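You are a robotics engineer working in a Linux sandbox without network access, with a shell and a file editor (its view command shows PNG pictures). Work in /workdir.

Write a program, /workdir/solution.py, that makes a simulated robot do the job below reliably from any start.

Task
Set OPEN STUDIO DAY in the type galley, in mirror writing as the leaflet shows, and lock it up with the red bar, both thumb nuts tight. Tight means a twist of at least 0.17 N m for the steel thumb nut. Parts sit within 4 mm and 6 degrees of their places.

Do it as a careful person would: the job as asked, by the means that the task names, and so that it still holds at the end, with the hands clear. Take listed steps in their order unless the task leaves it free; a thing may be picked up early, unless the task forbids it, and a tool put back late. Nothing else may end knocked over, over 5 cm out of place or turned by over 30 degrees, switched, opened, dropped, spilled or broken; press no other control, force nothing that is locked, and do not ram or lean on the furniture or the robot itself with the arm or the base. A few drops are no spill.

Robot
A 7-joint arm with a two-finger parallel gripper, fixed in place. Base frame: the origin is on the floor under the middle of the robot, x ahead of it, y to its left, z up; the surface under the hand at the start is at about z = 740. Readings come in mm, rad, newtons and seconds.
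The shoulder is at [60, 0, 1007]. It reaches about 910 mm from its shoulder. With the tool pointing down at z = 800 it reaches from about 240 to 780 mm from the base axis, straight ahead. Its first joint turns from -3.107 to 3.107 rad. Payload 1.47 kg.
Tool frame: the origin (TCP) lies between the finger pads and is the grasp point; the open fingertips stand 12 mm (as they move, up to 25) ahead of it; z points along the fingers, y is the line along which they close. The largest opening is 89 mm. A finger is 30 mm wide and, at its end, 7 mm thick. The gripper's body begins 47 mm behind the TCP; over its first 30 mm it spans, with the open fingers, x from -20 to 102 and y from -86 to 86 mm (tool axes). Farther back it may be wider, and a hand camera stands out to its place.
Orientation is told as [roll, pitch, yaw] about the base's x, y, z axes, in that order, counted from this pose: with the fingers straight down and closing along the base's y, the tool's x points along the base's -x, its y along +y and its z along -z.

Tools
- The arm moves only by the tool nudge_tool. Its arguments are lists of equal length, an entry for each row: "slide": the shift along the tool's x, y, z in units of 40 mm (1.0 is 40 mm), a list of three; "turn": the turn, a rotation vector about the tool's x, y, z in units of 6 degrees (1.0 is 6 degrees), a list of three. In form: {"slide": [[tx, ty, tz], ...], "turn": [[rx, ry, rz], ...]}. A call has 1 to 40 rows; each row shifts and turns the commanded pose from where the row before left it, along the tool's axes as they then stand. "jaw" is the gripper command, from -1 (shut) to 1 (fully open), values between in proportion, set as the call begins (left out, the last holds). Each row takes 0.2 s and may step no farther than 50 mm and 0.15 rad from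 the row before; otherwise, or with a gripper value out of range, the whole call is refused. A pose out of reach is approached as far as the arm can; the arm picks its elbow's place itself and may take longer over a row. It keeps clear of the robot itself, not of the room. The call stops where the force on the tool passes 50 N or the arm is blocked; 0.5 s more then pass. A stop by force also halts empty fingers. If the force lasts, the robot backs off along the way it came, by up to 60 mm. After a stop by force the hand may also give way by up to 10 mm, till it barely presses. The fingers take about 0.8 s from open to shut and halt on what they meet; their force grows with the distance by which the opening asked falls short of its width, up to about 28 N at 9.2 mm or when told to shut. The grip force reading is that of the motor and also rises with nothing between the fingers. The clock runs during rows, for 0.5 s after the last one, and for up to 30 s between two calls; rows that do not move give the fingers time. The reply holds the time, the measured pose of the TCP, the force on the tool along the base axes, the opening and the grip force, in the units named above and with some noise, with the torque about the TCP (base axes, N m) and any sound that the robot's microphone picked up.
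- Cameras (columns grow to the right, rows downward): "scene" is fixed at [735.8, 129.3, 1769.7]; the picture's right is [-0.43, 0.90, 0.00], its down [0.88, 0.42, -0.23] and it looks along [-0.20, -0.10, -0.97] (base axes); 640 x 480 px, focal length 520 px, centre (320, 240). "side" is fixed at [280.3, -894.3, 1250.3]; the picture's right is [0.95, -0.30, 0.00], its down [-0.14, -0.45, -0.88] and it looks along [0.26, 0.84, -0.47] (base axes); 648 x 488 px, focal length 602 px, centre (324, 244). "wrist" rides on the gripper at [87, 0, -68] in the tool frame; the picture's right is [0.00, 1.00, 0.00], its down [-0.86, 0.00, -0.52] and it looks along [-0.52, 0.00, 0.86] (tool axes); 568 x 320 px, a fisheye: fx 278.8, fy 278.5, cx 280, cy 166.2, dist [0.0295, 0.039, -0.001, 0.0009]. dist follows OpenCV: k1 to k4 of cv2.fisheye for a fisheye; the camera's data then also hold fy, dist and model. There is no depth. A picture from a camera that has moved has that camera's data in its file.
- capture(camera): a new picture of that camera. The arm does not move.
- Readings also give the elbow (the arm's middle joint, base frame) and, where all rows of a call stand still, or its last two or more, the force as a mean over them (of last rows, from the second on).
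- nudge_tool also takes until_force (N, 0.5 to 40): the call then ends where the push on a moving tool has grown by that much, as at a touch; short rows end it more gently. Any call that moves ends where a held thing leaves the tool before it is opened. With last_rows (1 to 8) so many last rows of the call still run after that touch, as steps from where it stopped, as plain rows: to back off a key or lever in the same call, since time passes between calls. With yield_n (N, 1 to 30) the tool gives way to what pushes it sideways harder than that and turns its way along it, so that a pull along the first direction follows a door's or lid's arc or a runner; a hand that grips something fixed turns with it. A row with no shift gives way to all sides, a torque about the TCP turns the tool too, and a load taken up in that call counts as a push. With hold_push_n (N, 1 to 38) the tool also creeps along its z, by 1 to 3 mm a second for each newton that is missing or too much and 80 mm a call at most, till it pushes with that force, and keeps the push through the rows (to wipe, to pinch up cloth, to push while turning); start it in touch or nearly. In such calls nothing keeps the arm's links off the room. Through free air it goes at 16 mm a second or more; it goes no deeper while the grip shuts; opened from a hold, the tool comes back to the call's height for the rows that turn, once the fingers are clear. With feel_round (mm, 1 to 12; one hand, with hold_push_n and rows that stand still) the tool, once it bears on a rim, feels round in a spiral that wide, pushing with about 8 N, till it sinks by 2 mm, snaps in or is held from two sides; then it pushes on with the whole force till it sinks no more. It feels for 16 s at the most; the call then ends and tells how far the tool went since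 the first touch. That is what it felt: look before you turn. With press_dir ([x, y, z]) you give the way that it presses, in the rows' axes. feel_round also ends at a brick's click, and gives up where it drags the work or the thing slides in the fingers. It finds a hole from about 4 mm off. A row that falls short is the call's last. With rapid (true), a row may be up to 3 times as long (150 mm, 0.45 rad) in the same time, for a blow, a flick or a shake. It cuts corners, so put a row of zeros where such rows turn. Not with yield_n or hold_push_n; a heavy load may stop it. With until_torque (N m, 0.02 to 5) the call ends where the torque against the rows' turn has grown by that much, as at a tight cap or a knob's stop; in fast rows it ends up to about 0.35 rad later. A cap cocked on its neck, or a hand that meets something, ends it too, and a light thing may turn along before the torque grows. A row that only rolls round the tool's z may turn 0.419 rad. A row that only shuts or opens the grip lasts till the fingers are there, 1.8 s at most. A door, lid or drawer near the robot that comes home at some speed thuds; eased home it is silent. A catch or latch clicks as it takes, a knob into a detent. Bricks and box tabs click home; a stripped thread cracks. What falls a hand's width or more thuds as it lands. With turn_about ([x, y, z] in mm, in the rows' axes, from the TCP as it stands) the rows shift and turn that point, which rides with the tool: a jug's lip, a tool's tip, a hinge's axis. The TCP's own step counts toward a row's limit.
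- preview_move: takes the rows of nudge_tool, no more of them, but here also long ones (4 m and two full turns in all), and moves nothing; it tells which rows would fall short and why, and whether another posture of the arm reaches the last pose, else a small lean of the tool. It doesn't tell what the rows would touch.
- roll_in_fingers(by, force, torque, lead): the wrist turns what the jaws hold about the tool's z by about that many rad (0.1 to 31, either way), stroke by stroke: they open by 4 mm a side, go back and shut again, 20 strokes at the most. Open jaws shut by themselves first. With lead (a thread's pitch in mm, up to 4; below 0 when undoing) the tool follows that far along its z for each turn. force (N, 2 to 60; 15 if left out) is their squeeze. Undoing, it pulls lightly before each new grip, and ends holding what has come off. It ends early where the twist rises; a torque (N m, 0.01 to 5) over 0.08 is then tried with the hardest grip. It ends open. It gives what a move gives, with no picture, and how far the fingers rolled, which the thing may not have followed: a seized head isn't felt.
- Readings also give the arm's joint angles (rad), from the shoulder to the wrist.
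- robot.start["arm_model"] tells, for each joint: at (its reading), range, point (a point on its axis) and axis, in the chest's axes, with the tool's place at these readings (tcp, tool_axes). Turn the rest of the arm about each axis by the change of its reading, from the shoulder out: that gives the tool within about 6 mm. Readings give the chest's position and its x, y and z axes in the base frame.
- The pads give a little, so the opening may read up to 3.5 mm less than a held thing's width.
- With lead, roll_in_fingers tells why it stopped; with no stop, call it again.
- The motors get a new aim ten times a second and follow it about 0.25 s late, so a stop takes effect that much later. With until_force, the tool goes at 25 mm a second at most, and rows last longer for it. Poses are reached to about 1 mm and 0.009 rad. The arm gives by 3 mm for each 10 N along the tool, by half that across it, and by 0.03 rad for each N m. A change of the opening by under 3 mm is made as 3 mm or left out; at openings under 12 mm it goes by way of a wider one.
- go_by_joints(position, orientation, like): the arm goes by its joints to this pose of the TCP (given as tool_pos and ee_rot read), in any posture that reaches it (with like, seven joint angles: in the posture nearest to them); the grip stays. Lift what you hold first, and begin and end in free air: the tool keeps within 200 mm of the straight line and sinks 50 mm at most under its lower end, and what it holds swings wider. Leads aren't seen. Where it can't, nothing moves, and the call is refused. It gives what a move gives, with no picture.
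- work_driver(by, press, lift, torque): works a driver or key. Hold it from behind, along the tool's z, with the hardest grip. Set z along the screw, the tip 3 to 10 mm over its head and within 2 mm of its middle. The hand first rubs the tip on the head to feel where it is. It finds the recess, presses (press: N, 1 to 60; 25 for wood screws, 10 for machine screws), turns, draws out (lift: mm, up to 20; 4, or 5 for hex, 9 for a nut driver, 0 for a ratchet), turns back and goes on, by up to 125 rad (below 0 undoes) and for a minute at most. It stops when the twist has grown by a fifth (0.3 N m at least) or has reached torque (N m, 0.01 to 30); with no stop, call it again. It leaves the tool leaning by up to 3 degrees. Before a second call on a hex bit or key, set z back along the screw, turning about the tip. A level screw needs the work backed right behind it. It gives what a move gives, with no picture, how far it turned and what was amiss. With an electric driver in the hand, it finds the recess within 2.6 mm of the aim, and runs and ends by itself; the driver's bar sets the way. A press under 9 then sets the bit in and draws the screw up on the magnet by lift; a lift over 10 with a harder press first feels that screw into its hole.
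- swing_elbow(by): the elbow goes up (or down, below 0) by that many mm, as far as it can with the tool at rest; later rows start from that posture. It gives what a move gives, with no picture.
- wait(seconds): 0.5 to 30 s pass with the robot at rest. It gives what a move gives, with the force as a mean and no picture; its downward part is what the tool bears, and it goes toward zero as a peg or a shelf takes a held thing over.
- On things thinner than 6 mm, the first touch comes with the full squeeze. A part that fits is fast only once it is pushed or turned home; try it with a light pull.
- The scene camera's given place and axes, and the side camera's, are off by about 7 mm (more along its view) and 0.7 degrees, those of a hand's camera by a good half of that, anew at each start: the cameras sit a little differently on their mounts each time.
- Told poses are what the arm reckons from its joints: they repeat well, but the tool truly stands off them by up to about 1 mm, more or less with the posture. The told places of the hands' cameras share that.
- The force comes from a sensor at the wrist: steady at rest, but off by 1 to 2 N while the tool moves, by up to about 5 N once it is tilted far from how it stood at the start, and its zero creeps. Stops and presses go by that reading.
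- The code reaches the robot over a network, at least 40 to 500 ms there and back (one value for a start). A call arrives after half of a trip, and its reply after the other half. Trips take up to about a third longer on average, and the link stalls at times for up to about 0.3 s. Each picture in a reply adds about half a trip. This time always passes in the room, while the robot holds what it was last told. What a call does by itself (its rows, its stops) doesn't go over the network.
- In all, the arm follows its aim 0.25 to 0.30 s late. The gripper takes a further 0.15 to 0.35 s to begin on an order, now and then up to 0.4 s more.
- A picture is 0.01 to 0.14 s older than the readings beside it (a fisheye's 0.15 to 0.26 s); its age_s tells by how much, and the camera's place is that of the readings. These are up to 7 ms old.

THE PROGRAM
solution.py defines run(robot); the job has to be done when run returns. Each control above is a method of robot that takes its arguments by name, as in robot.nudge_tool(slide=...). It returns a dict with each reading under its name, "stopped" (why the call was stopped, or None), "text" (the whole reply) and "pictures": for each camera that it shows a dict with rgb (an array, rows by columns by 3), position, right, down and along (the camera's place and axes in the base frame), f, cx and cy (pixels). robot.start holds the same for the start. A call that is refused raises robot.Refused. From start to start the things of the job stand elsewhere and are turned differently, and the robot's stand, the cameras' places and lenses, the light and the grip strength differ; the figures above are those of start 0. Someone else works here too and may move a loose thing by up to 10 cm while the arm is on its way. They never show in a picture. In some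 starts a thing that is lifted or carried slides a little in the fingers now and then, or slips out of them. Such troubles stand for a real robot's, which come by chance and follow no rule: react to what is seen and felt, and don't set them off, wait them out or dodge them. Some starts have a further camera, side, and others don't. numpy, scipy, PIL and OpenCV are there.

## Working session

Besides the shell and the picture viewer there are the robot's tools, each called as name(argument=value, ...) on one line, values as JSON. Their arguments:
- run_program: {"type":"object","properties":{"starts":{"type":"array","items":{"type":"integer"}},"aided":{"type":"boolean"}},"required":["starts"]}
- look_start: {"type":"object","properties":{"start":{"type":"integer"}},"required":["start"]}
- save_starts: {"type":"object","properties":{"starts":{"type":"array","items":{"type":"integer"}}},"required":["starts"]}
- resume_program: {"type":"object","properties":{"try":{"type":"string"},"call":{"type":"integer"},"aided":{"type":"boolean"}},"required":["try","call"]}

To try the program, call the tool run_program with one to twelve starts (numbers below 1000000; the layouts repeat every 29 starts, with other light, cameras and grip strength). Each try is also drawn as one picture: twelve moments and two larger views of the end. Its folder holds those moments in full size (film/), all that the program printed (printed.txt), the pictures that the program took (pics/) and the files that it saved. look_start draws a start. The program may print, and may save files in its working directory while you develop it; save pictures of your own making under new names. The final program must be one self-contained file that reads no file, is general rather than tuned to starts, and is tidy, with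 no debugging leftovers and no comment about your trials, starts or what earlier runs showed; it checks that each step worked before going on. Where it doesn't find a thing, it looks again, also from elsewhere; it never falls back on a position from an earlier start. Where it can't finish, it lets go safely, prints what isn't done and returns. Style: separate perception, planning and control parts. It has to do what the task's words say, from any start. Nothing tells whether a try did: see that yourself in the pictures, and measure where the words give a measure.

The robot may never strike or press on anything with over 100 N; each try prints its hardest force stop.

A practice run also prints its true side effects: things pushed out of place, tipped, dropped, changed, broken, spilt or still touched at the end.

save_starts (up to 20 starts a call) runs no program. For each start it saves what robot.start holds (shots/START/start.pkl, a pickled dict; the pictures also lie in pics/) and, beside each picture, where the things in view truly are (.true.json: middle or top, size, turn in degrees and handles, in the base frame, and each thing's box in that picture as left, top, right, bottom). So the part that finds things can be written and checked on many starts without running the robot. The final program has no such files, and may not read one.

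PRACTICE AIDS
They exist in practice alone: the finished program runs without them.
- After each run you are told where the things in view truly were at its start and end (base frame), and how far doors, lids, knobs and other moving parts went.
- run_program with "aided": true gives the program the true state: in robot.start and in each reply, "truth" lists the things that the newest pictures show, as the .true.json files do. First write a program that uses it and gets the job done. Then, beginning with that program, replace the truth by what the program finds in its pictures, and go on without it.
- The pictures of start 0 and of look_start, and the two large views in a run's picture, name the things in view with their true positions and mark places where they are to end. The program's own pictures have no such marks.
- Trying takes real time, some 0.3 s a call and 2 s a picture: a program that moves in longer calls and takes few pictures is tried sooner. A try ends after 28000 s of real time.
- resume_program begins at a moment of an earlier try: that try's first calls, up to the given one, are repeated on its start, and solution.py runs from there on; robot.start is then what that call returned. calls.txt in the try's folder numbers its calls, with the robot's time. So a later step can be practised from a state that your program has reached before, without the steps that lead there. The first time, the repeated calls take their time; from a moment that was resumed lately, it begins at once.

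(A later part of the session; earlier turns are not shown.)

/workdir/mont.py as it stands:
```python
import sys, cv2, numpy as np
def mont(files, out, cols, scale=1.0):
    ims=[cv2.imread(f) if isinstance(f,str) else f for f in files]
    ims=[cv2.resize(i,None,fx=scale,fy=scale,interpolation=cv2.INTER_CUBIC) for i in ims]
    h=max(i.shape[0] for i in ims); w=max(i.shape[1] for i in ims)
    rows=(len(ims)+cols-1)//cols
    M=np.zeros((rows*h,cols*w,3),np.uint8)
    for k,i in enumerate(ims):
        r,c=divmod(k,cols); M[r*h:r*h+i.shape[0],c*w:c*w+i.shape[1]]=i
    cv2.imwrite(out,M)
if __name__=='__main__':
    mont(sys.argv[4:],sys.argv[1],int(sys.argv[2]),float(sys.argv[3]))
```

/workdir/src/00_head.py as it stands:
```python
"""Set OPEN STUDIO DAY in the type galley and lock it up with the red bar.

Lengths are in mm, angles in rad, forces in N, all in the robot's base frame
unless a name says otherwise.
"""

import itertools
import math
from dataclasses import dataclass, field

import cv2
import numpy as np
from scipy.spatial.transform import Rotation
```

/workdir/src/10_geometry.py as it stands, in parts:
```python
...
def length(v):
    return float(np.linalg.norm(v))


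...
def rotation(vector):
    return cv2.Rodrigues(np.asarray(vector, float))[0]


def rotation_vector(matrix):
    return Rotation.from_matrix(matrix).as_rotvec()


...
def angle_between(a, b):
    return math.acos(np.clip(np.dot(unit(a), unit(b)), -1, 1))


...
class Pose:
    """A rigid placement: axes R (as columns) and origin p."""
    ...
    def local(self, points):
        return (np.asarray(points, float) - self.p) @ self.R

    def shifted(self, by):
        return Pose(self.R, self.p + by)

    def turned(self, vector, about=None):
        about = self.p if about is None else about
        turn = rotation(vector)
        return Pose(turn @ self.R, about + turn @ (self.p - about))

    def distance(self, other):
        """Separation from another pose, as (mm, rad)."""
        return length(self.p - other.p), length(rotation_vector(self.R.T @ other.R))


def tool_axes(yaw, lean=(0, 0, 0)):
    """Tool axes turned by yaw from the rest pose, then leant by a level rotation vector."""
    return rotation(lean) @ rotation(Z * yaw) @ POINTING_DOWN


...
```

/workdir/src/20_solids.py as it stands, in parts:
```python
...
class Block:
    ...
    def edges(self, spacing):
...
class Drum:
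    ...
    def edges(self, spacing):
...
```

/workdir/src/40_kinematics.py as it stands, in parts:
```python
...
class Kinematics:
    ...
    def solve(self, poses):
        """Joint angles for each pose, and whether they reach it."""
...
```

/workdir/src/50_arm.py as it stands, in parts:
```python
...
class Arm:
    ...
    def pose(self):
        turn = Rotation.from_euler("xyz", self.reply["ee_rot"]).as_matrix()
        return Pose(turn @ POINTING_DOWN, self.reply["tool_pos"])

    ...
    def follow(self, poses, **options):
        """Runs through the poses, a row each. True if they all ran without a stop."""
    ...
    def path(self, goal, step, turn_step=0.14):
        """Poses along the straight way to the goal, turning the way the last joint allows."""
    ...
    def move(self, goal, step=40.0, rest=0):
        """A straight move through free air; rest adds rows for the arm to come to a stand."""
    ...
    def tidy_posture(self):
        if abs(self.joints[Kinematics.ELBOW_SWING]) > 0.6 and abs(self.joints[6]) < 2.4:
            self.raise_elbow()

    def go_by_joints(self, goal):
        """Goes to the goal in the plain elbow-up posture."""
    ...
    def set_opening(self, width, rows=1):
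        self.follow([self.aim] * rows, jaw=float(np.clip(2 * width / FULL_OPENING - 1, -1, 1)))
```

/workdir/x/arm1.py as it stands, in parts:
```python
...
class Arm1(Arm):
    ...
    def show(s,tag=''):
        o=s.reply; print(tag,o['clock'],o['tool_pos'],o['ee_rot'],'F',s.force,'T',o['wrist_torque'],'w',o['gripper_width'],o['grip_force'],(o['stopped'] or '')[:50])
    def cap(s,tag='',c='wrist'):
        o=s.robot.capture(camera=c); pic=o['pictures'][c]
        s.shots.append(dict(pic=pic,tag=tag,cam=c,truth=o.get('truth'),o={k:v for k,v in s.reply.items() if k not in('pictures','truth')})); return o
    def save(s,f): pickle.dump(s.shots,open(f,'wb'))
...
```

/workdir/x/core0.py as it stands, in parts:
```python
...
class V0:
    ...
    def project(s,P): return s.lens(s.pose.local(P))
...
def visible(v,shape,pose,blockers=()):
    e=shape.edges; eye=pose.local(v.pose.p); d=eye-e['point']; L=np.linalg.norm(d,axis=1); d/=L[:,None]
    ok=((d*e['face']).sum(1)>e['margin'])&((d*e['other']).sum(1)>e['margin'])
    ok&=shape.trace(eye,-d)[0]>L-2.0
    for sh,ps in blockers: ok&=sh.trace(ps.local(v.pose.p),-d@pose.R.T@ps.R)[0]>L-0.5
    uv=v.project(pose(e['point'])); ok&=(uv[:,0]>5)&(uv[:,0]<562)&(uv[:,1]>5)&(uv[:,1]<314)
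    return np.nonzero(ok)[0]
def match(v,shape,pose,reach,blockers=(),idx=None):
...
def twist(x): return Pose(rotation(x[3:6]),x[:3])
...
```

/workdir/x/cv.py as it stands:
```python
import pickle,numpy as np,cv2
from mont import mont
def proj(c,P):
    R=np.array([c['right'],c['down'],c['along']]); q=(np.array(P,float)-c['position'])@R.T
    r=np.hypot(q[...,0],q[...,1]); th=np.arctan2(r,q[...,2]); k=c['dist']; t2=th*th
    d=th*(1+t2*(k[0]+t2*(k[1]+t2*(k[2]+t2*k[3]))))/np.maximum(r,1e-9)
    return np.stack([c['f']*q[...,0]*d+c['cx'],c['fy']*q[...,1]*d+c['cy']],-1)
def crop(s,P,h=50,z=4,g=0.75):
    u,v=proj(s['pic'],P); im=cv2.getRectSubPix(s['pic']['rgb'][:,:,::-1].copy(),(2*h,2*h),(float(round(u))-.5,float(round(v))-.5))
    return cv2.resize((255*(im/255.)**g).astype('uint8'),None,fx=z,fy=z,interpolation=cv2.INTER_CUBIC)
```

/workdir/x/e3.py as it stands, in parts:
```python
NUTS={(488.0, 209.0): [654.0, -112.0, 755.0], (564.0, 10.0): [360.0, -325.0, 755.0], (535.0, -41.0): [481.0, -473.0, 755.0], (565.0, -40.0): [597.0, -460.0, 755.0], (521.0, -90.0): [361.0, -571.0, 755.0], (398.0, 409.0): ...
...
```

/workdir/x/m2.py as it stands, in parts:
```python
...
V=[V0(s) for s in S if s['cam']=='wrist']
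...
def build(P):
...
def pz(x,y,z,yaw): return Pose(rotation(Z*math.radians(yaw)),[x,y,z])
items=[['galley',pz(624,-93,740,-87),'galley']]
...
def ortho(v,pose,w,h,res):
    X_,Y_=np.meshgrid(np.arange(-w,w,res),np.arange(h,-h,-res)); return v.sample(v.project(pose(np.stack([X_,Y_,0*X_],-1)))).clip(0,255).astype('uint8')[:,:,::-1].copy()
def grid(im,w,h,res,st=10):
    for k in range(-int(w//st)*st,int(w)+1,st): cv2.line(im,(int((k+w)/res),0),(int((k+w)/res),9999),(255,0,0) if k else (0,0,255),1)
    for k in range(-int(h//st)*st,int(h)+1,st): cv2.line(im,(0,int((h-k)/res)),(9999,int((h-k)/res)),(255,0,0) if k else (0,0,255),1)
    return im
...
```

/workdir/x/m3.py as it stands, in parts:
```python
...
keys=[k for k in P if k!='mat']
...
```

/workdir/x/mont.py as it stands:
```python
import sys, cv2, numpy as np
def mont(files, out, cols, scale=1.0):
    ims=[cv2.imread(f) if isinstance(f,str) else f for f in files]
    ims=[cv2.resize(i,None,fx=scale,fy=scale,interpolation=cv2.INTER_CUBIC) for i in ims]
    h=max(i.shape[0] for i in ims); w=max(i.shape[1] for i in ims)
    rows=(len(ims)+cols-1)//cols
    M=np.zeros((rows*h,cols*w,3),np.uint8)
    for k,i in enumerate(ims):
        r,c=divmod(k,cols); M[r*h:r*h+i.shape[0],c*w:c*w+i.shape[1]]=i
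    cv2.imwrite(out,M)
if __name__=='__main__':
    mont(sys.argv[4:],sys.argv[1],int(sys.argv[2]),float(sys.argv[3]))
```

View /workdir/v/a.png

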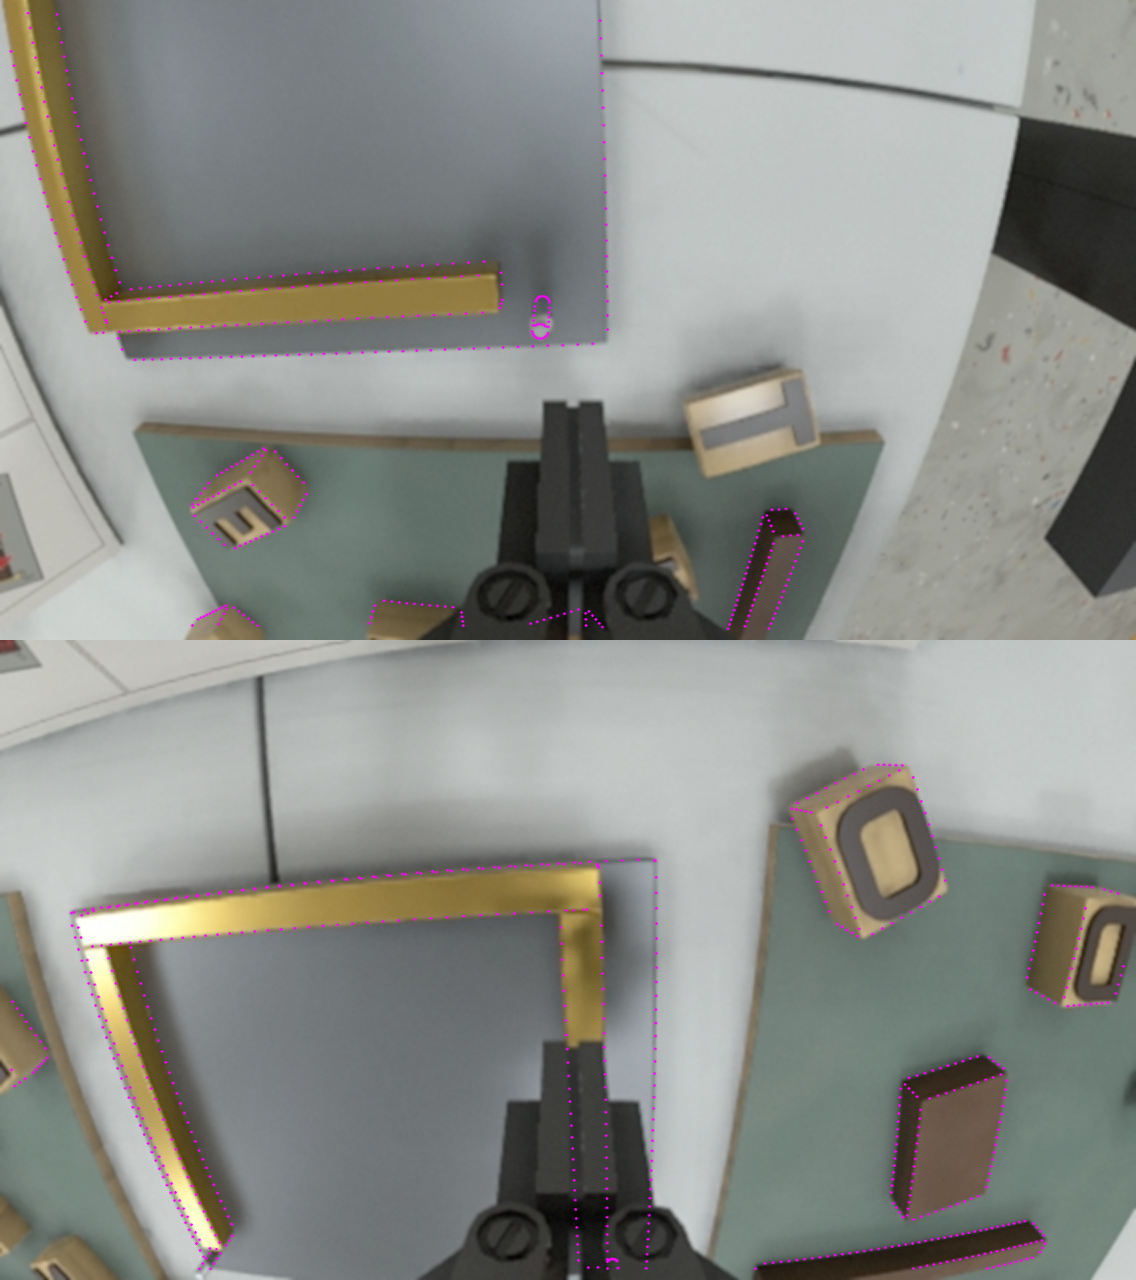

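```bash
cd /workdir
cat > x/e4.py <<'E'
def tip(w): return 25.3-55+math.sqrt(55**2-(w/2-8.5)**2)
def servo(a,goal,n=3):
    a.move(goal,rest=1)
    for _ in range(n):
        p=a.pose; e=goal.p-p.p; r=rotation_vector(goal.R@p.R.T)
        print('   servo',e,r*1000)
        if length(e)<0.25 and length(r)<0.003: break
        a.follow([a.aim.shifted(e).turned(r)]*2)
def pick(a,xy,ztip,yaw,w):
    R=tool_axes(yaw); g=Pose(R,[xy[0],xy[1],ztip+tip(w)])
    a.move(Pose(a.aim.R,[a.aim.p[0],a.aim.p[1],max(a.aim.p[2],860)])); a.move(Pose(R,[xy[0],xy[1],860])); a.tidy_posture(); a.set_opening(w+14); servo(a,g.shifted(Z*30)); a.cap('pre'); 
    a.move(a.aim.shifted(-Z*30),step=15,rest=1); a.show('down'); a.set_opening(0); a.show('shut'); a.cap('grip'); a.move(a.aim.shifted(Z*45),step=15,rest=2); a.show('up'); a.cap('held')
def run(robot):
    a=Arm1(robot)
    G=Pose(rotation(Z*math.radians(-87.19)),[622.42,-93.33,745]); gy=math.radians(-87.19)
    a.go_by_joints(Pose(tool_axes(math.pi/2+math.pi),[470,-300,950])); a.show('go')
    pick(a,(468.5,-360.04),749+5,math.radians(-89.98),20)
    g=Pose(tool_axes(gy),G([0,-74.67,5+tip(20)]))
    a.move(Pose(g.R,g.p+Z*50)); servo(a,g.shifted(Z*25)); a.cap('over')
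    a.follow(a.path(a.aim.shifted(-Z*28),4),until_force=5); a.show('bar down'); print(G.local(a.pose.p)-[0,0,5+tip(20)]); a.cap('bardown')
    a.set_opening(26); a.move(a.aim.shifted(Z*60))
    for xy,sx in (((627.55,-455.04),94.9),((612.2,282.46),-94.9)):
        pick(a,xy,749+19.3-7,math.pi,25)
        g=Pose(tool_axes(math.pi),G([sx,-74.67,21+19.3-7+tip(25)]))
        a.move(Pose(g.R,g.p+Z*40)); servo(a,g.shifted(Z*6)); a.cap('over')
        a.follow(a.path(a.aim.shifted(-Z*14),2),until_force=3); a.show('nut down'); print(G.local(a.pose.p)-g.p*0-[0,0,19.3-7+tip(25)]); a.cap('nutdown')
        for k in range(4):
            a.reply=robot.roll_in_fingers(by=20,force=15,torque=0.3,lead=1.0); a.aim=a.pose; print(a.reply['text']); print({k:v for k,v in a.reply.items() if k not in('text','truth','pictures')}.keys()); print(G.local(a.pose.p)-[0,0,19.3-7+tip(25)]); a.cap('rolled')
            if 'twist' in a.reply['text'].lower(): break
        a.move(a.aim.shifted(Z*60))
    a.set_opening(0)
    # push the head wall
    g=Pose(tool_axes(gy),G([0,60,4+tip(0)])); a.move(g.shifted(Z*60)); a.move(g,rest=2); a.show('in')
    for f in (4,8,15):
        a.follow(a.path(Pose(g.R,G([0,84,4+tip(0)])),2),until_force=f); a.show('push'); print(G.local(a.pose.p)); print(a.cap('push').get('truth',[None])[0])
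    a.move(g); a.move(g.shifted(Z*100)); a.save('e4.pkl')
E
cat src/00_head.py src/10_geometry.py src/40_kinematics.py src/50_arm.py x/arm1.py x/e4.py > solution.py
```

```text
(no output)
```

run_program(starts=[0], aided=true)

```text
start 0: the program crashed; ended at 42 s after 31 calls; force stops 0; side effects: none; picture: runs/010_start0/film.png
truly, at the start (base frame, mm): type galley middle [624.0, -93.0, 753.0], turned -87.0 degrees; wood letter o sort middle [532.0, 168.0, 761.0], turned -152.0 degrees; wood letter p sort middle [720.0, 186.0, 761.0], turned 125.0 degrees; wood letter e sort middle [662.0, 75.0, 761.0], turned -60.0 degrees; wood letter n sort middle [570.0, 106.0, 761.0], turned -66.0 degrees; narrow spacing quad middle [463.0, -169.0, 748.0], turned -86.0 degrees; wood reglet middle [451.0, 163.0, 757.0], turned -90.0 degrees; wood letter s sort middle [537.0, 296.0, 761.0], turned 113.0 degrees; wood letter t sort middle [475.0, 36.0, 756.0], turned 108.0 degrees; wood letter u sort middle [604.0, 159.0, 761.0], turned -92.0 degrees; wood letter d sort middle [680.0, 295.0, 761.0], turned -86.0 degrees; wood letter i sort middle [712.0, -425.0, 761.0], turned -6.0 degrees; wood letter o sort middle [731.0, -261.0, 761.0], turned -61.0 degrees; wood reglet middle [545.0, -335.0, 757.0], turned -90.0 degrees; wood letter d sort middle [703.0, -363.0, 761.0], turned -88.0 degrees; wood letter a sort middle [604.0, 227.0, 761.0], turned -93.0 degrees
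truly, at the end (base frame, mm): type galley middle [624.0, -93.0, 753.0], turned -87.0 degrees; wood letter o sort middle [532.0, 168.0, 761.0], turned -152.0 degrees; wood letter p sort middle [720.0, 186.0, 761.0], turned 125.0 degrees; wood letter e sort middle [662.0, 75.0, 761.0], turned -60.0 degrees; wood letter n sort middle [570.0, 106.0, 761.0], turned -66.0 degrees; narrow spacing quad middle [463.0, -169.0, 748.0], turned -86.0 degrees; wood reglet middle [451.0, 163.0, 757.0], turned -90.0 degrees; wood letter s sort middle [537.0, 296.0, 761.0], turned 113.0 degrees; wood letter t sort middle [475.0, 36.0, 756.0], turned 108.0 degrees; wood letter u sort middle [604.0, 159.0, 761.0], turned -92.0 degrees; wood letter d sort middle [680.0, 295.0, 761.0], turned -86.0 degrees; wood letter i sort middle [712.0, -425.0, 761.0], turned -6.0 degrees; wood letter o sort middle [731.0, -261.0, 761.0], turned -61.0 degrees; wood reglet middle [545.0, -335.0, 757.0], turned -90.0 degrees; wood letter d sort middle [703.0, -363.0, 761.0], turned -88.0 degrees; wood letter a sort middle [604.0, 227.0, 761.0], turned -93.0 degrees
go 3.2 [470.4, -300.4, 949.5] [-0.004, 0.0, -1.574] F [0.1 0.1 0. ] T [-0.01, 0.02, 0.0] w 88.7 0.2 
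   servo [ 0.2  -0.64  0.48] [-0.   -4.    2.55]
   servo [-0.6   0.46  0.08] [-2.    5.    1.56]
   servo [ 0.   -0.24 -0.12] [ 2.01 -1.99 -6.45]
down 14.2 [468.3, -360.1, 779.6] [-0.002, -0.002, -1.571] F [0.3 0.2 0.1] T [-0.02, 0.04, -0.01] w 34.4 0.0 
shut 15.8 [468.3, -360.1, 779.8] [-0.002, -0.002, -1.571] F [0.32 0.15 0.12] T [0.06, 0.06, 0.03] w 20.0 27.8 
up 18.1 [468.2, -360.4, 824.9] [-0.002, -0.002, -1.573] F [-0.03  0.21 -1.47] T [-0.02, 0.02, -0.01] w 20.0 27.8 
   servo [ 0.24  0.11 -0.22] [ 1.09 -1.95  2.25]
   servo [-0.66 -0.59  0.18] [ 1.09 -1.95  2.25]
   servo [ 0.74  0.31 -0.42] [-2.26  4.89 -6.75]
bar down 28.5 [548.5, -97.3, 777.0] [-0.002, -0.002, -1.524] F [ 0.8 -0.1 -1.6] T [0.0, 0.01, 0.05] w 20.0 27.3 stopped in row 7: the force on the tool changed by
[  0.34 -74.03   1.72]
Traceback (most recent call last):
  File "solution.py", line 356, in run
    pick(a,xy,749+19.3-7,math.pi,25)
    ~~~~^^^^^^^^^^^^^^^^^^^^^^^^^^^^
  File "solution.py", line 344, in pick
    a.move(Pose(a.aim.R,[a.aim.p[0],a.aim.p[1],max(a.aim.p[2],860)])); a.move(Pose(R,[xy[0],xy[1],860])); a.tidy_posture(); a.set_opening(w+14); servo(a,g.shifted(Z*30)); a.cap('pre');
                                                                       ~~~~~~^^^^^^^^^^^^^^^^^^^^^^^^^^^
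  File "solution.py", line 257, in move
    raise Setback(f"the arm stopped short: {self.reply['stopped'] or 'out of reach'}")
<run_path>.Setback: the arm stopped short: out of reach
```

```bash
cd /workdir && python - <<'E'
s=open('x/e4.py').read()
s=s.replace("for xy,sx in (((627.55,-455.04),94.9),((612.2,282.46),-94.9)):","for xy,sx in (((612.2,282.46),-94.9),):")
open('x/e4.py','w').write(s)
E
cat src/00_head.py src/10_geometry.py src/40_kinematics.py src/50_arm.py x/arm1.py x/e4.py > solution.py
```

```text
(no output)
```

run_program(starts=[0], aided=true)

```text
start 0: the program ran to its end; ended at 245 s after 63 calls; force stops 0; side effects: none; picture: runs/011_start0/film.png
truly, at the start (base frame, mm): type galley middle [624.0, -93.0, 753.0], turned -87.0 degrees; wood letter o sort middle [532.0, 168.0, 761.0], turned -152.0 degrees; wood letter p sort middle [720.0, 186.0, 761.0], turned 125.0 degrees; wood letter e sort middle [662.0, 75.0, 761.0], turned -60.0 degrees; wood letter n sort middle [570.0, 106.0, 761.0], turned -66.0 degrees; narrow spacing quad middle [463.0, -169.0, 748.0], turned -86.0 degrees; wood reglet middle [451.0, 163.0, 757.0], turned -90.0 degrees; wood letter s sort middle [537.0, 296.0, 761.0], turned 113.0 degrees; wood letter t sort middle [475.0, 36.0, 756.0], turned 108.0 degrees; wood letter u sort middle [604.0, 159.0, 761.0], turned -92.0 degrees; wood letter d sort middle [680.0, 295.0, 761.0], turned -86.0 degrees; wood letter i sort middle [712.0, -425.0, 761.0], turned -6.0 degrees; wood letter o sort middle [731.0, -261.0, 761.0], turned -61.0 degrees; wood reglet middle [545.0, -335.0, 757.0], turned -90.0 degrees; wood letter d sort middle [703.0, -363.0, 761.0], turned -88.0 degrees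; wood letter a sort middle [604.0, 227.0, 761.0], turned -93.0 degrees
truly, at the end (base frame, mm): type galley middle [634.0, -93.0, 753.0], turned -87.0 degrees; wood letter o sort middle [532.0, 168.0, 761.0], turned -152.0 degrees; wood letter p sort middle [720.0, 186.0, 761.0], turned 125.0 degrees; wood letter e sort middle [662.0, 75.0, 761.0], turned -60.0 degrees; wood letter n sort middle [570.0, 106.0, 761.0], turned -66.0 degrees; narrow spacing quad middle [463.0, -169.0, 748.0], turned -86.0 degrees; wood reglet middle [451.0, 163.0, 757.0], turned -90.0 degrees; wood letter s sort middle [537.0, 296.0, 761.0], turned 113.0 degrees; wood letter t sort middle [475.0, 36.0, 756.0], turned 108.0 degrees; wood letter u sort middle [604.0, 159.0, 761.0], turned -92.0 degrees; wood letter d sort middle [680.0, 295.0, 761.0], turned -86.0 degrees; wood letter i sort middle [712.0, -425.0, 761.0], turned -6.0 degrees; wood letter o sort middle [731.0, -261.0, 761.0], turned -61.0 degrees; wood reglet middle [545.0, -335.0, 757.0], turned -90.0 degrees; wood letter d sort middle [703.0, -363.0, 761.0], turned -88.0 degrees; wood letter a sort middle [604.0, 227.0, 761.0], turned -93.0 degrees
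s', 'elbow', 'chest position', 'chest axes', 'fingers rolled', 'strokes'])
[-94.81 -72.66  19.45]
clock: 187.6
tool_pos: [544.5, -2.2, 800.0]
ee_rot: [0.001, -0.005, -0.202]
force: [0.6, 0.3, -0.1]
mean force: [0.54, 0.26, -0.11]
wrist_torque: [-0.05, 0.08, 0.0]
gripper_width: 37.6
grip_force: 0.1
joint angles: [0.641, 0.382, -0.654, 2.173, 0.365, 0.688, 3.079]
elbow: [198.0, 62.9, 1262.8]
chest position: [0.1, -0.0, 1007.0]
chest axes: [[1.0, 0.0, 0.0], [0.0, 1.0, 0.0], [0.0, 0.0, 1.0]]
fingers rolled: 15.708
strokes: 6
dict_keys(['stopped', 'clock', 'tool_pos', 'ee_rot', 'force', 'mean force', 'wrist_torque', 'gripper_width', 'grip_force', 'joint angles', 'elbow', 'chest position', 'chest axes', 'fingers rolled', 'strokes'])
[-94.84 -73.36  17.55]
clock: 222.8
tool_pos: [545.0, -1.8, 800.0]
ee_rot: [-0.002, -0.003, 0.33]
force: [0.5, 0.0, 0.2]
mean force: [0.5, 0.0, 0.14]
wrist_torque: [0.0, 0.06, -0.01]
gripper_width: 36.7
grip_force: 0.1
joint angles: [0.541, 0.358, -0.552, 2.175, 0.295, 0.675, 2.597]
elbow: [198.0, 51.0, 1265.9]
chest position: [0.1, -0.0, 1007.0]
chest axes: [[1.0, 0.0, 0.0], [0.0, 1.0, 0.0], [0.0, 0.0, 1.0]]
fingers rolled: 2.793
strokes: 4
stopped: the twist at the wrist rose to the torque asked for
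dict_keys(['stopped', 'clock', 'tool_pos', 'ee_rot', 'force', 'mean force', 'wrist_torque', 'gripper_width', 'grip_force', 'joint angles', 'elbow', 'chest position', 'chest axes', 'fingers rolled', 'strokes'])
[-95.22 -72.84  17.55]
in 234.9 [681.5, -90.3, 775.0] [-0.002, -0.004, -1.524] F [ 0.7   0.24 -0.13] T [-0.03, 0.06, 0.0] w 0.0 22.7 
push 237.5 [693.3, -90.1, 774.5] [-0.002, -0.004, -1.524] F [0.2 0.3 0.2] T [-0.05, 0.05, -0.01] w 0.0 22.6 stopped in row 9: the force on the tool changed by
[ 0.25 70.95 29.5 ]
{'name': 'type galley', 'centre': [624.0, -93.0, 753.0], 'size': [220.0, 189.0, 26.0], 'yaw': -87.0, 'tilt': 0, 'foot_top_z': [740.0, 766.0]}
push 239.4 [693.5, -90.2, 774.5] [-0.007, -0.004, -1.525] F [ 0.5  0.  -0.2] T [0.0, 0.06, 0.0] w 0.0 22.8 stopped in row 3: the force on the tool changed by
[ 0.36 71.15 29.5 ]
{'name': 'type galley', 'centre': [626.0, -93.0, 753.0], 'size': [220.0, 189.0, 26.0], 'yaw': -87.0, 'tilt': 0, 'foot_top_z': [740.0, 766.0]}
push 242.1 [703.8, -90.4, 775.1] [-0.005, 0.0, -1.527] F [-6.3 -0.1  2.5] T [-0.06, 0.11, -0.03] w 0.0 22.9 
[ 1.06 81.43 30.1 ]
{'name': 'type galley', 'centre': [634.0, -93.0, 753.0], 'size': [220.0, 189.0, 26.0], 'yaw': -87.0, 'tilt': 0, 'foot_top_z': [740.0, 766.0]}
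```

```bash
cd /workdir && grep -v -E "^(clock|tool_pos|ee_rot|force|wrist_t|grip|joint|elbow|chest|dict_keys|   servo)" runs/011_start0/printed.txt | cut -c1-220; cd x; cat > q.py <<'E'
from core0 import *
S=pickle.load(open('../runs/011_start0/e4.pkl','rb'))
print([(i,s['tag']) for i,s in enumerate(S)])
mont([S[i]['pic']['rgb'][:,:,::-1] for i in (2,3,4,5,7,8,9,11,13)],'../v/a.png',3,1)
E
python q.py
```

```text
go 3.2 [469.9, -300.6, 950.4] [0.001, 0.002, -1.571] F [-0.1 -0.1 -0.1] T [0.01, -0.01, 0.0] w 88.7 0.2 
down 14.4 [467.8, -360.3, 778.9] [0.001, 0.0, -1.571] F [ 0.2  0.1 -0.2] T [-0.01, 0.02, 0.0] w 34.4 0.0 
shut 16.0 [467.8, -360.3, 779.0] [-0.005, -0.004, -1.57] F [ 0.34 -0.12 -0.14] T [0.02, 0.06, 0.0] w 0.0 19.8 
up 18.3 [468.2, -360.2, 824.2] [-0.005, -0.004, -1.57] F [-0.11  0.15  0.11] T [-0.02, 0.0, -0.01] w 0.0 20.3 
bar down 28.5 [548.2, -96.9, 772.3] [-0.002, -0.003, -1.522] F [ 0.2  0.2 -0.2] T [-0.02, 0.03, -0.01] w 0.0 20.1 
[ -0.07 -74.31  -2.98]
down 46.0 [611.7, 281.5, 786.8] [-0.002, 0.005, 3.136] F [ 0.3 -0.1 -0.4] T [0.01, 0.03, 0.0] w 38.9 0.1 
shut 47.6 [611.6, 281.6, 787.0] [-0.002, 0.005, 3.136] F [ 0.31 -0.01 -0.17] T [0.0, 0.06, 0.0] w 24.8 27.3 
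up 49.9 [612.4, 281.9, 831.9] [-0.002, 0.005, 3.136] F [ 0.18 -0.19 -0.49] T [0.01, 0.02, -0.01] w 24.8 27.7 
nut down 59.9 [543.0, -2.3, 803.9] [-0.007, -0.003, -3.135] F [0.1 0.1 0.2] T [-0.02, 0.0, 0.0] w 24.8 27.7 stopped in row 5: the force on the tool changed by
[-94.81 -74.86  21.45]
mean force: [0.22, 0.05, -0.2]
fingers rolled: 19.024
strokes: 7
[-94.81 -72.66  19.45]
mean force: [0.54, 0.26, -0.11]
fingers rolled: 15.708
strokes: 6
[-94.84 -73.36  17.55]
mean force: [0.5, 0.0, 0.14]
fingers rolled: 2.793
strokes: 4
stopped: the twist at the wrist rose to the torque asked for
[-95.22 -72.84  17.55]
in 234.9 [681.5, -90.3, 775.0] [-0.002, -0.004, -1.524] F [ 0.7   0.24 -0.13] T [-0.03, 0.06, 0.0] w 0.0 22.7 
push 237.5 [693.3, -90.1, 774.5] [-0.002, -0.004, -1.524] F [0.2 0.3 0.2] T [-0.05, 0.05, -0.01] w 0.0 22.6 stopped in row 9: the force on the tool changed by
[ 0.25 70.95 29.5 ]
{'name': 'type galley', 'centre': [624.0, -93.0, 753.0], 'size': [220.0, 189.0, 26.0], 'yaw': -87.0, 'tilt': 0, 'foot_top_z': [740.0, 766.0]}
push 239.4 [693.5, -90.2, 774.5] [-0.007, -0.004, -1.525] F [ 0.5  0.  -0.2] T [0.0, 0.06, 0.0] w 0.0 22.8 stopped in row 3: the force on the tool changed by
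[ 0.36 71.15 29.5 ]
{'name': 'type galley', 'centre': [626.0, -93.0, 753.0], 'size': [220.0, 189.0, 26.0], 'yaw': -87.0, 'tilt': 0, 'foot_top_z': [740.0, 766.0]}
push 242.1 [703.8, -90.4, 775.1] [-0.005, 0.0, -1.527] F [-6.3 -0.1  2.5] T [-0.06, 0.11, -0.03] w 0.0 22.9 
[ 1.06 81.43 30.1 ]
{'name': 'type galley', 'centre': [634.0, -93.0, 753.0], 'size': [220.0, 189.0, 26.0], 'yaw': -87.0, 'tilt': 0, 'foot_top_z': [740.0, 766.0]}
[(0, 'pre'), (1, 'grip'), (2, 'held'), (3, 'over'), (4, 'bardown'), (5, 'pre'), (6, 'grip'), (7, 'held'), (8, 'over'), (9, 'nutdown'), (10, 'rolled'), (11, 'rolled'), (12, 'rolled'), (13, 'push'), (14, 'push'), (15, 'push')]
```

View /workdir/v/a.png

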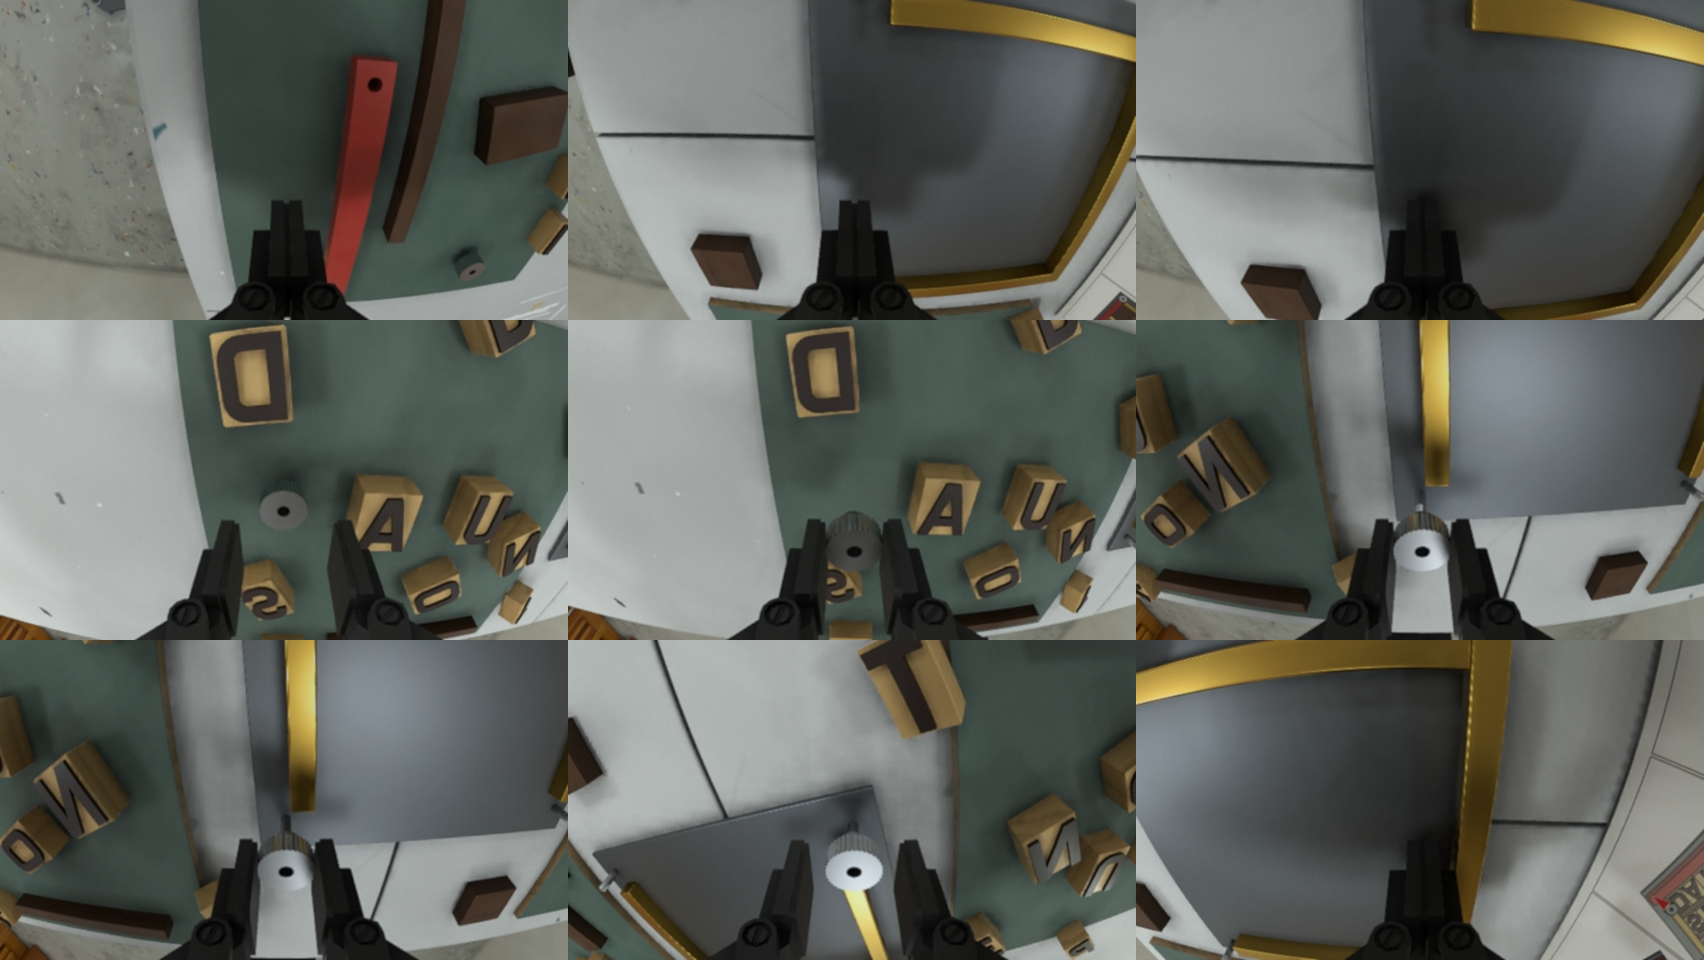

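```bash
cd /workdir
cd x; cat > q.py <<'E'
from core0 import *
mont([cv2.resize(pickle.load(open(f'../shots/{k}/start.pkl','rb'))['pictures']['wrist']['rgb'][:,:,::-1],None,fx=.5,fy=.5,interpolation=cv2.INTER_AREA) for k in range(30)],'../v/a.png',5,1)
E
python q.py
```

```text
(no output)
```

View /workdir/v/a.png

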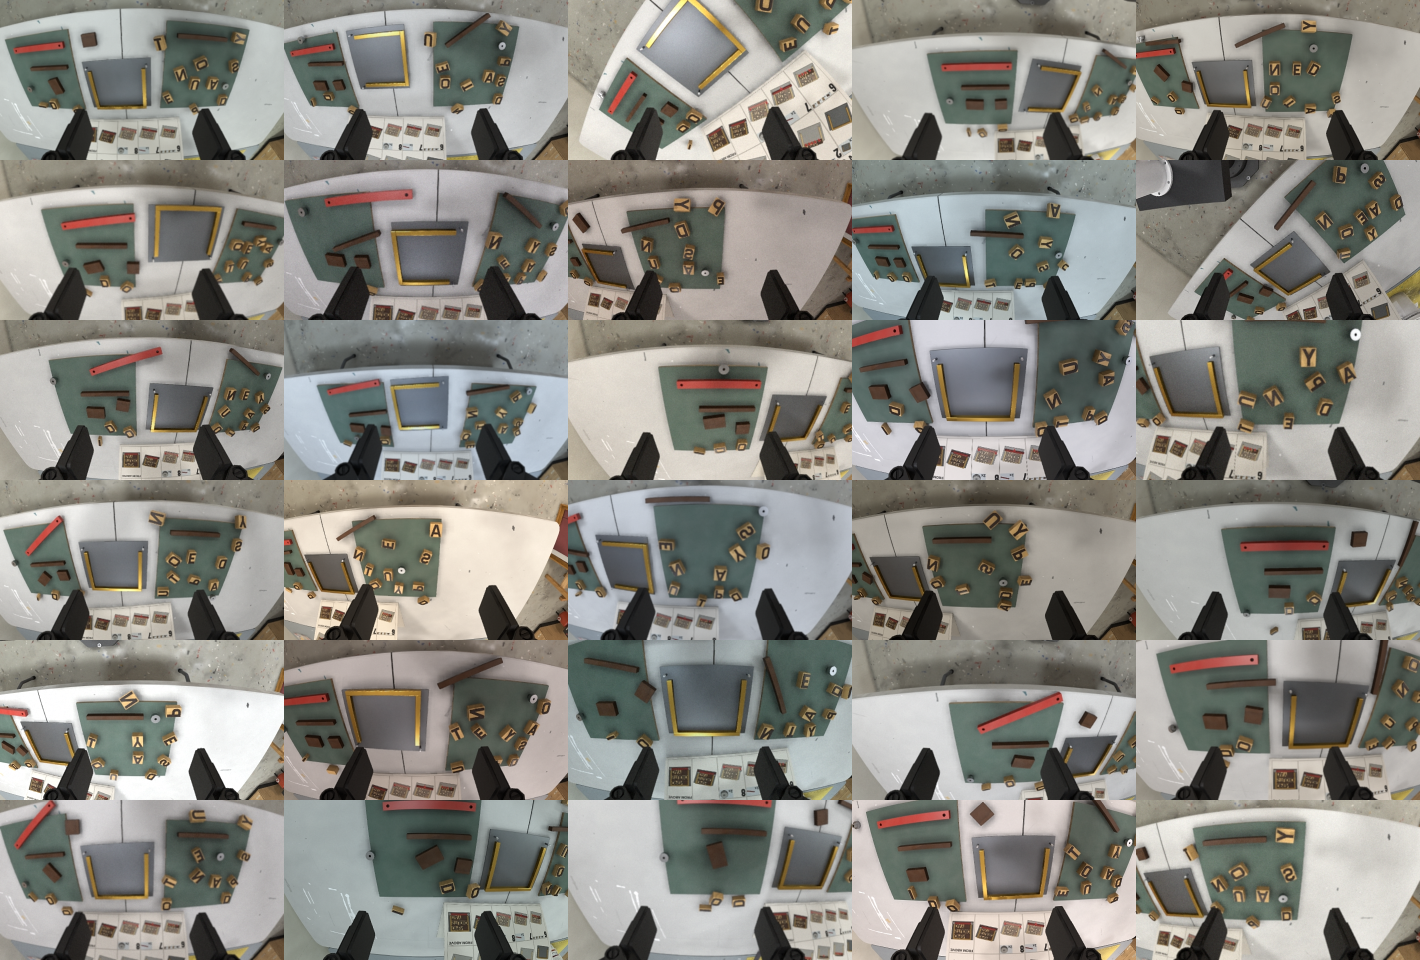

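```bash
cd /workdir/x && cat > m4.py <<'E'
from m2 import *
P,its,x,dx=pickle.load(open('m3.pkl','rb'))
for v,d in zip(V,dx): v.mount=twist(x); v.fix=twist(d)
items=[[a,Pose(R,p),c] for a,R,p,c in its]
P.update(wN=33); sh=build(P)
def handmask(v,uv): return ~((abs(uv[:,0]-281)<62)&(uv[:,1]>192))&~((abs(uv[:,0]-281)<110)&(uv[:,1]>262))
def fit(shape,ps,views,free=(0,1,2,3,4,5),reaches=(8,6,4,3,2,2,1.5,1.5)):
    for reach in reaches:
        H=np.eye(6)*1e-3; g=np.zeros(6)
        for v in views:
            idx=visible(v,shape,ps); idx=idx[handmask(v,v.project(ps(shape.edges['point'][idx])))]; idx=idx[shape.edges['margin'][idx]==0]
            if len(idx)<4: continue
            i,nn,uv,w=match(v,shape,ps,reach,idx=idx)
            W=ps(shape.edges['point'][i]); u0=v.project(W); r=((u0-uv)*nn).sum(1)
            Jw=np.stack([((v.project(W+e*.01)-u0)*nn).sum(1)/.01 for e in np.eye(3)],1); J=np.c_[Jw,np.cross(W-ps.p,Jw)]
            w=w/(1+(r/(reach/4))**2); H+=J.T@(J*w[:,None]); g+=J.T@(w*r)
        f=list(free); d=np.zeros(6); d[f]=-np.linalg.solve(H[np.ix_(f,f)],g[f]); ps=ps.turned(d[3:]).shifted(d[:3])
    return ps
tr=[s for s in S if s['tag']=='wood letter n sort'][-1]['truth']; t=[t for t in tr if ' n sort' in t['name']][0]; print(t)
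late=V[40:]
items.append(['N',fit(sh['N'],pz(t['centre'][0]-1.5,t['centre'][1]-.5,749,t['yaw']),[v for v in late if length(v.pose.p-t['centre'])<280],(0,1,5)),'n'])
best=[]
for sgn in(1,-1):
  for ax in (X,Y):
    p0=Pose(rotation(Z*math.radians(108))@rotation(ax*sgn*math.radians(27)),[473.5,36,756]); p0=p0.shifted(-p0.R[:,2]*11.5)
    p=fit(sh['T'],p0,[v for v in V if length(v.pose.p-p0.p)<260]); best.append((p.distance(p0)[1],p)); print(p.distance(p0),p.p,math.degrees(angle_between(p.R[:,2],Z)))
items.append(['T',min(best,key=lambda b:b[0])[1],'t'])
out={};ims=[]
for n,ps,tag in items:
    if len(n)>1: continue
    vs=[v for v in (late if n=='N' else V) if v.tag not in('jaw',) and length(v.pose.p-ps.p)<260 and angle_between(v.pose.p-ps.p,ps.R[:,2])<0.7]
    vs=[v for v in vs if handmask(v,v.project(ps(sh[n].corners))).all() and (abs(v.project(ps(sh[n].corners))-[284,160])<[280,156]).all()]
    vs=sorted(vs,key=lambda v:length(v.pose.p-ps.p))[:5]
    F=[]
    for v in vs:
        im=ortho(v,ps.shifted(ps.R[:,2]*23),20,22,0.125).astype('float32'); f=im[...,2]-im[...,0]; F.append(np.clip(f/np.percentile(f,92),0,1))
    m=np.sort(F,0)[-2:].mean(0) if len(F)>3 else np.max(F,0); out.setdefault(n,[]).append(m); print(n,len(vs))
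    ims.append(grid(cv2.cvtColor((m*255).astype('uint8'),cv2.COLOR_GRAY2BGR),20,22,.125,5))
pickle.dump((out,[(a,b.R,b.p,c) for a,b,c in items]),open('m4.pkl','wb'))
mont(ims,'../v/a.png',5,1)
E
time python m4.py
```

```text
{'name': 'wood letter n sort', 'centre': [509.0, 106.0, 761.0], 'size': [33.0, 40.0, 23.0], 'yaw': -66.0, 'tilt': 0, 'foot_top_z': [749.0, 772.0]}
(2.728007096656859, 0.1846599336685212) [469.37  36.45 744.17] 18.53427058809872
(1.1490576704854947, 0.1233000463536715) [474.15  31.08 745.13] 32.95646598118665
(2.80293252101721, 0.13359799464534025) [476.6   38.15 743.73] 19.557876378840415
(0.7367633444838337, 0.01612911884616544) [472.12  40.53 745.21] 27.912793548895777
O 5
P 5
E 5
S 5
U 5
D 5
I 4
O 4
D 5
A 5
Y 3
N 2
T 3
real	0m2.168s
user	0m2.007s
sys	0m0.390s
```

View /workdir/v/a.png

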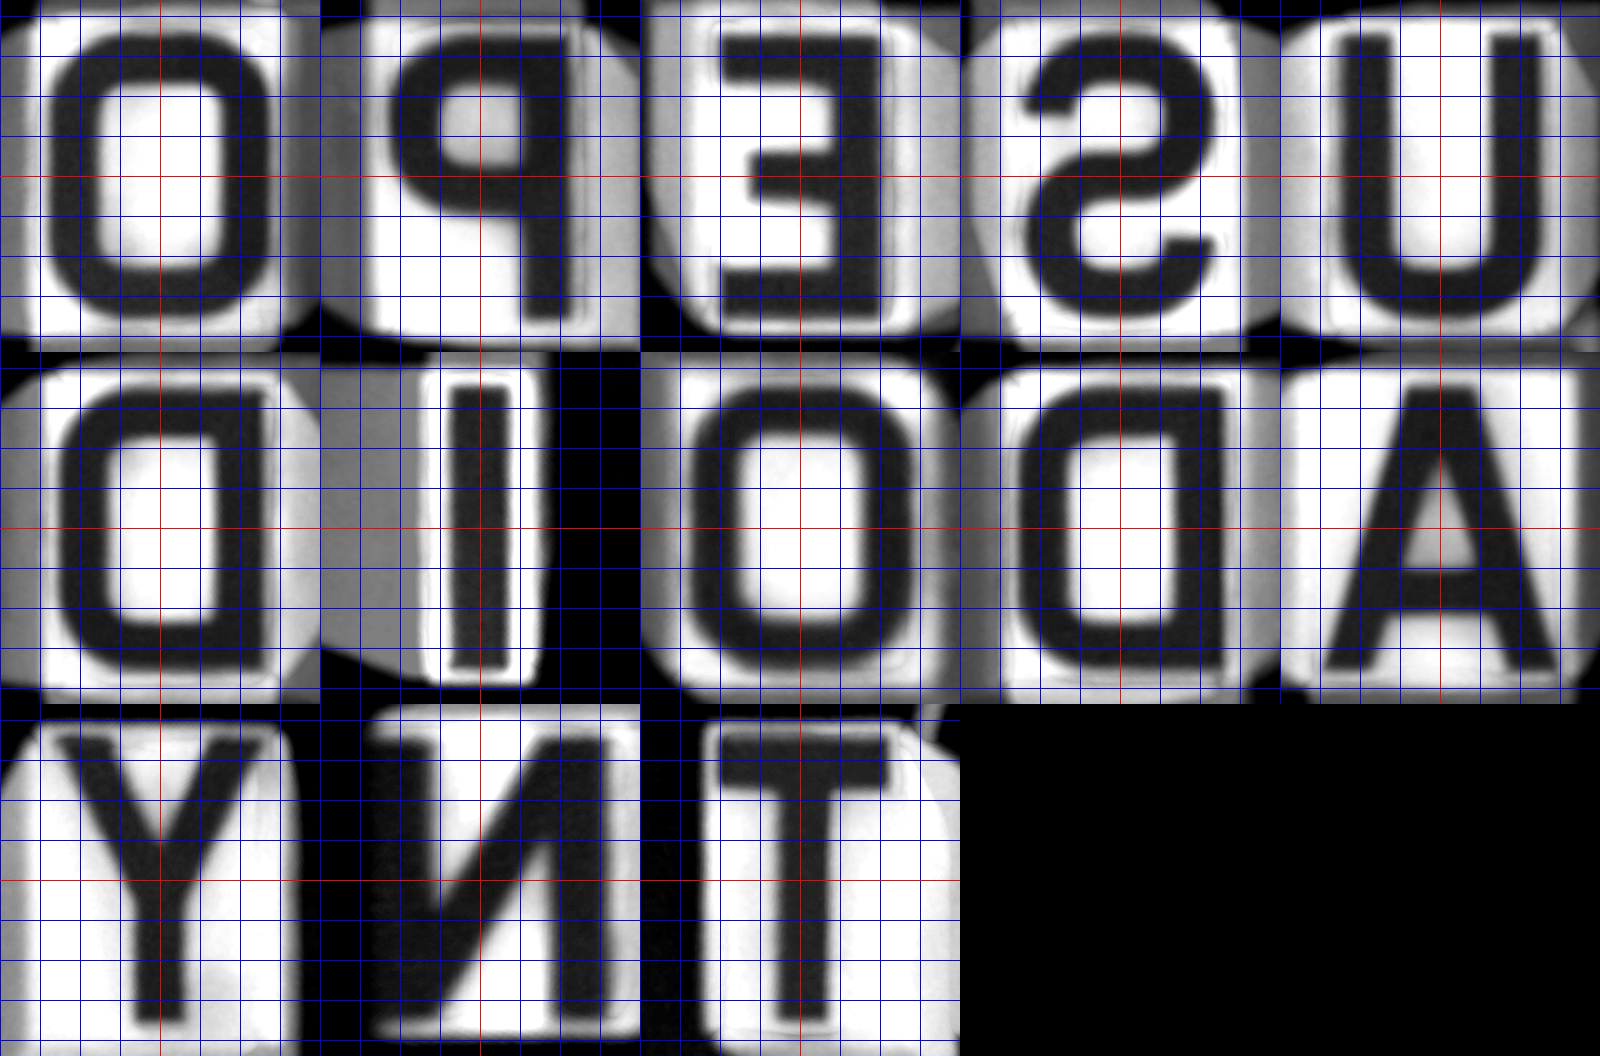

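```bash
cd /workdir/x && cat > q.py <<'E'
from core0 import *
from cv import crop
exec([l for l in open('e3.py').read().split('\n') if l.startswith('NUTS')][0]); print(NUTS)
ims=[]
for k in (2,4,20,24,28):
    S=pickle.load(open(f'../data/d{k}.pkl','rb')); g=tuple(int(c) for c in S[0]['truth'][0]['centre'][:2]); 
    P=[v for kk,v in NUTS.items() if abs(kk[0]-g[0])+abs(kk[1]-g[1])<5][0]; P=np.r_[np.array(P).ravel()[:2],752]
    from cv import proj
    sv=[s for s in S if s['tag']=='survey' and (abs(proj(s['pic'],P)-[284,160])<[270,150]).all()]
    row=[crop(s,P,40,3) for s in S if s['tag']=='nut'][:4]+[crop(s,P,40,3) for s in sv[:3]]
    ims+=row+[np.zeros_like(row[0])]*(7-len(row))
mont(ims,'../v/a.png',7,1)
E
python q.py
```

```text
{(488.0, 209.0): [654.0, -112.0, 755.0], (564.0, 10.0): [360.0, -325.0, 755.0], (535.0, -41.0): [481.0, -473.0, 755.0], (565.0, -40.0): [597.0, -460.0, 755.0], (521.0, -90.0): [361.0, -571.0, 755.0], (398.0, 409.0): [744.0, 138.0, 755.0], (484.0, -160.0): [384.0, -421.0, 755.0]}
```

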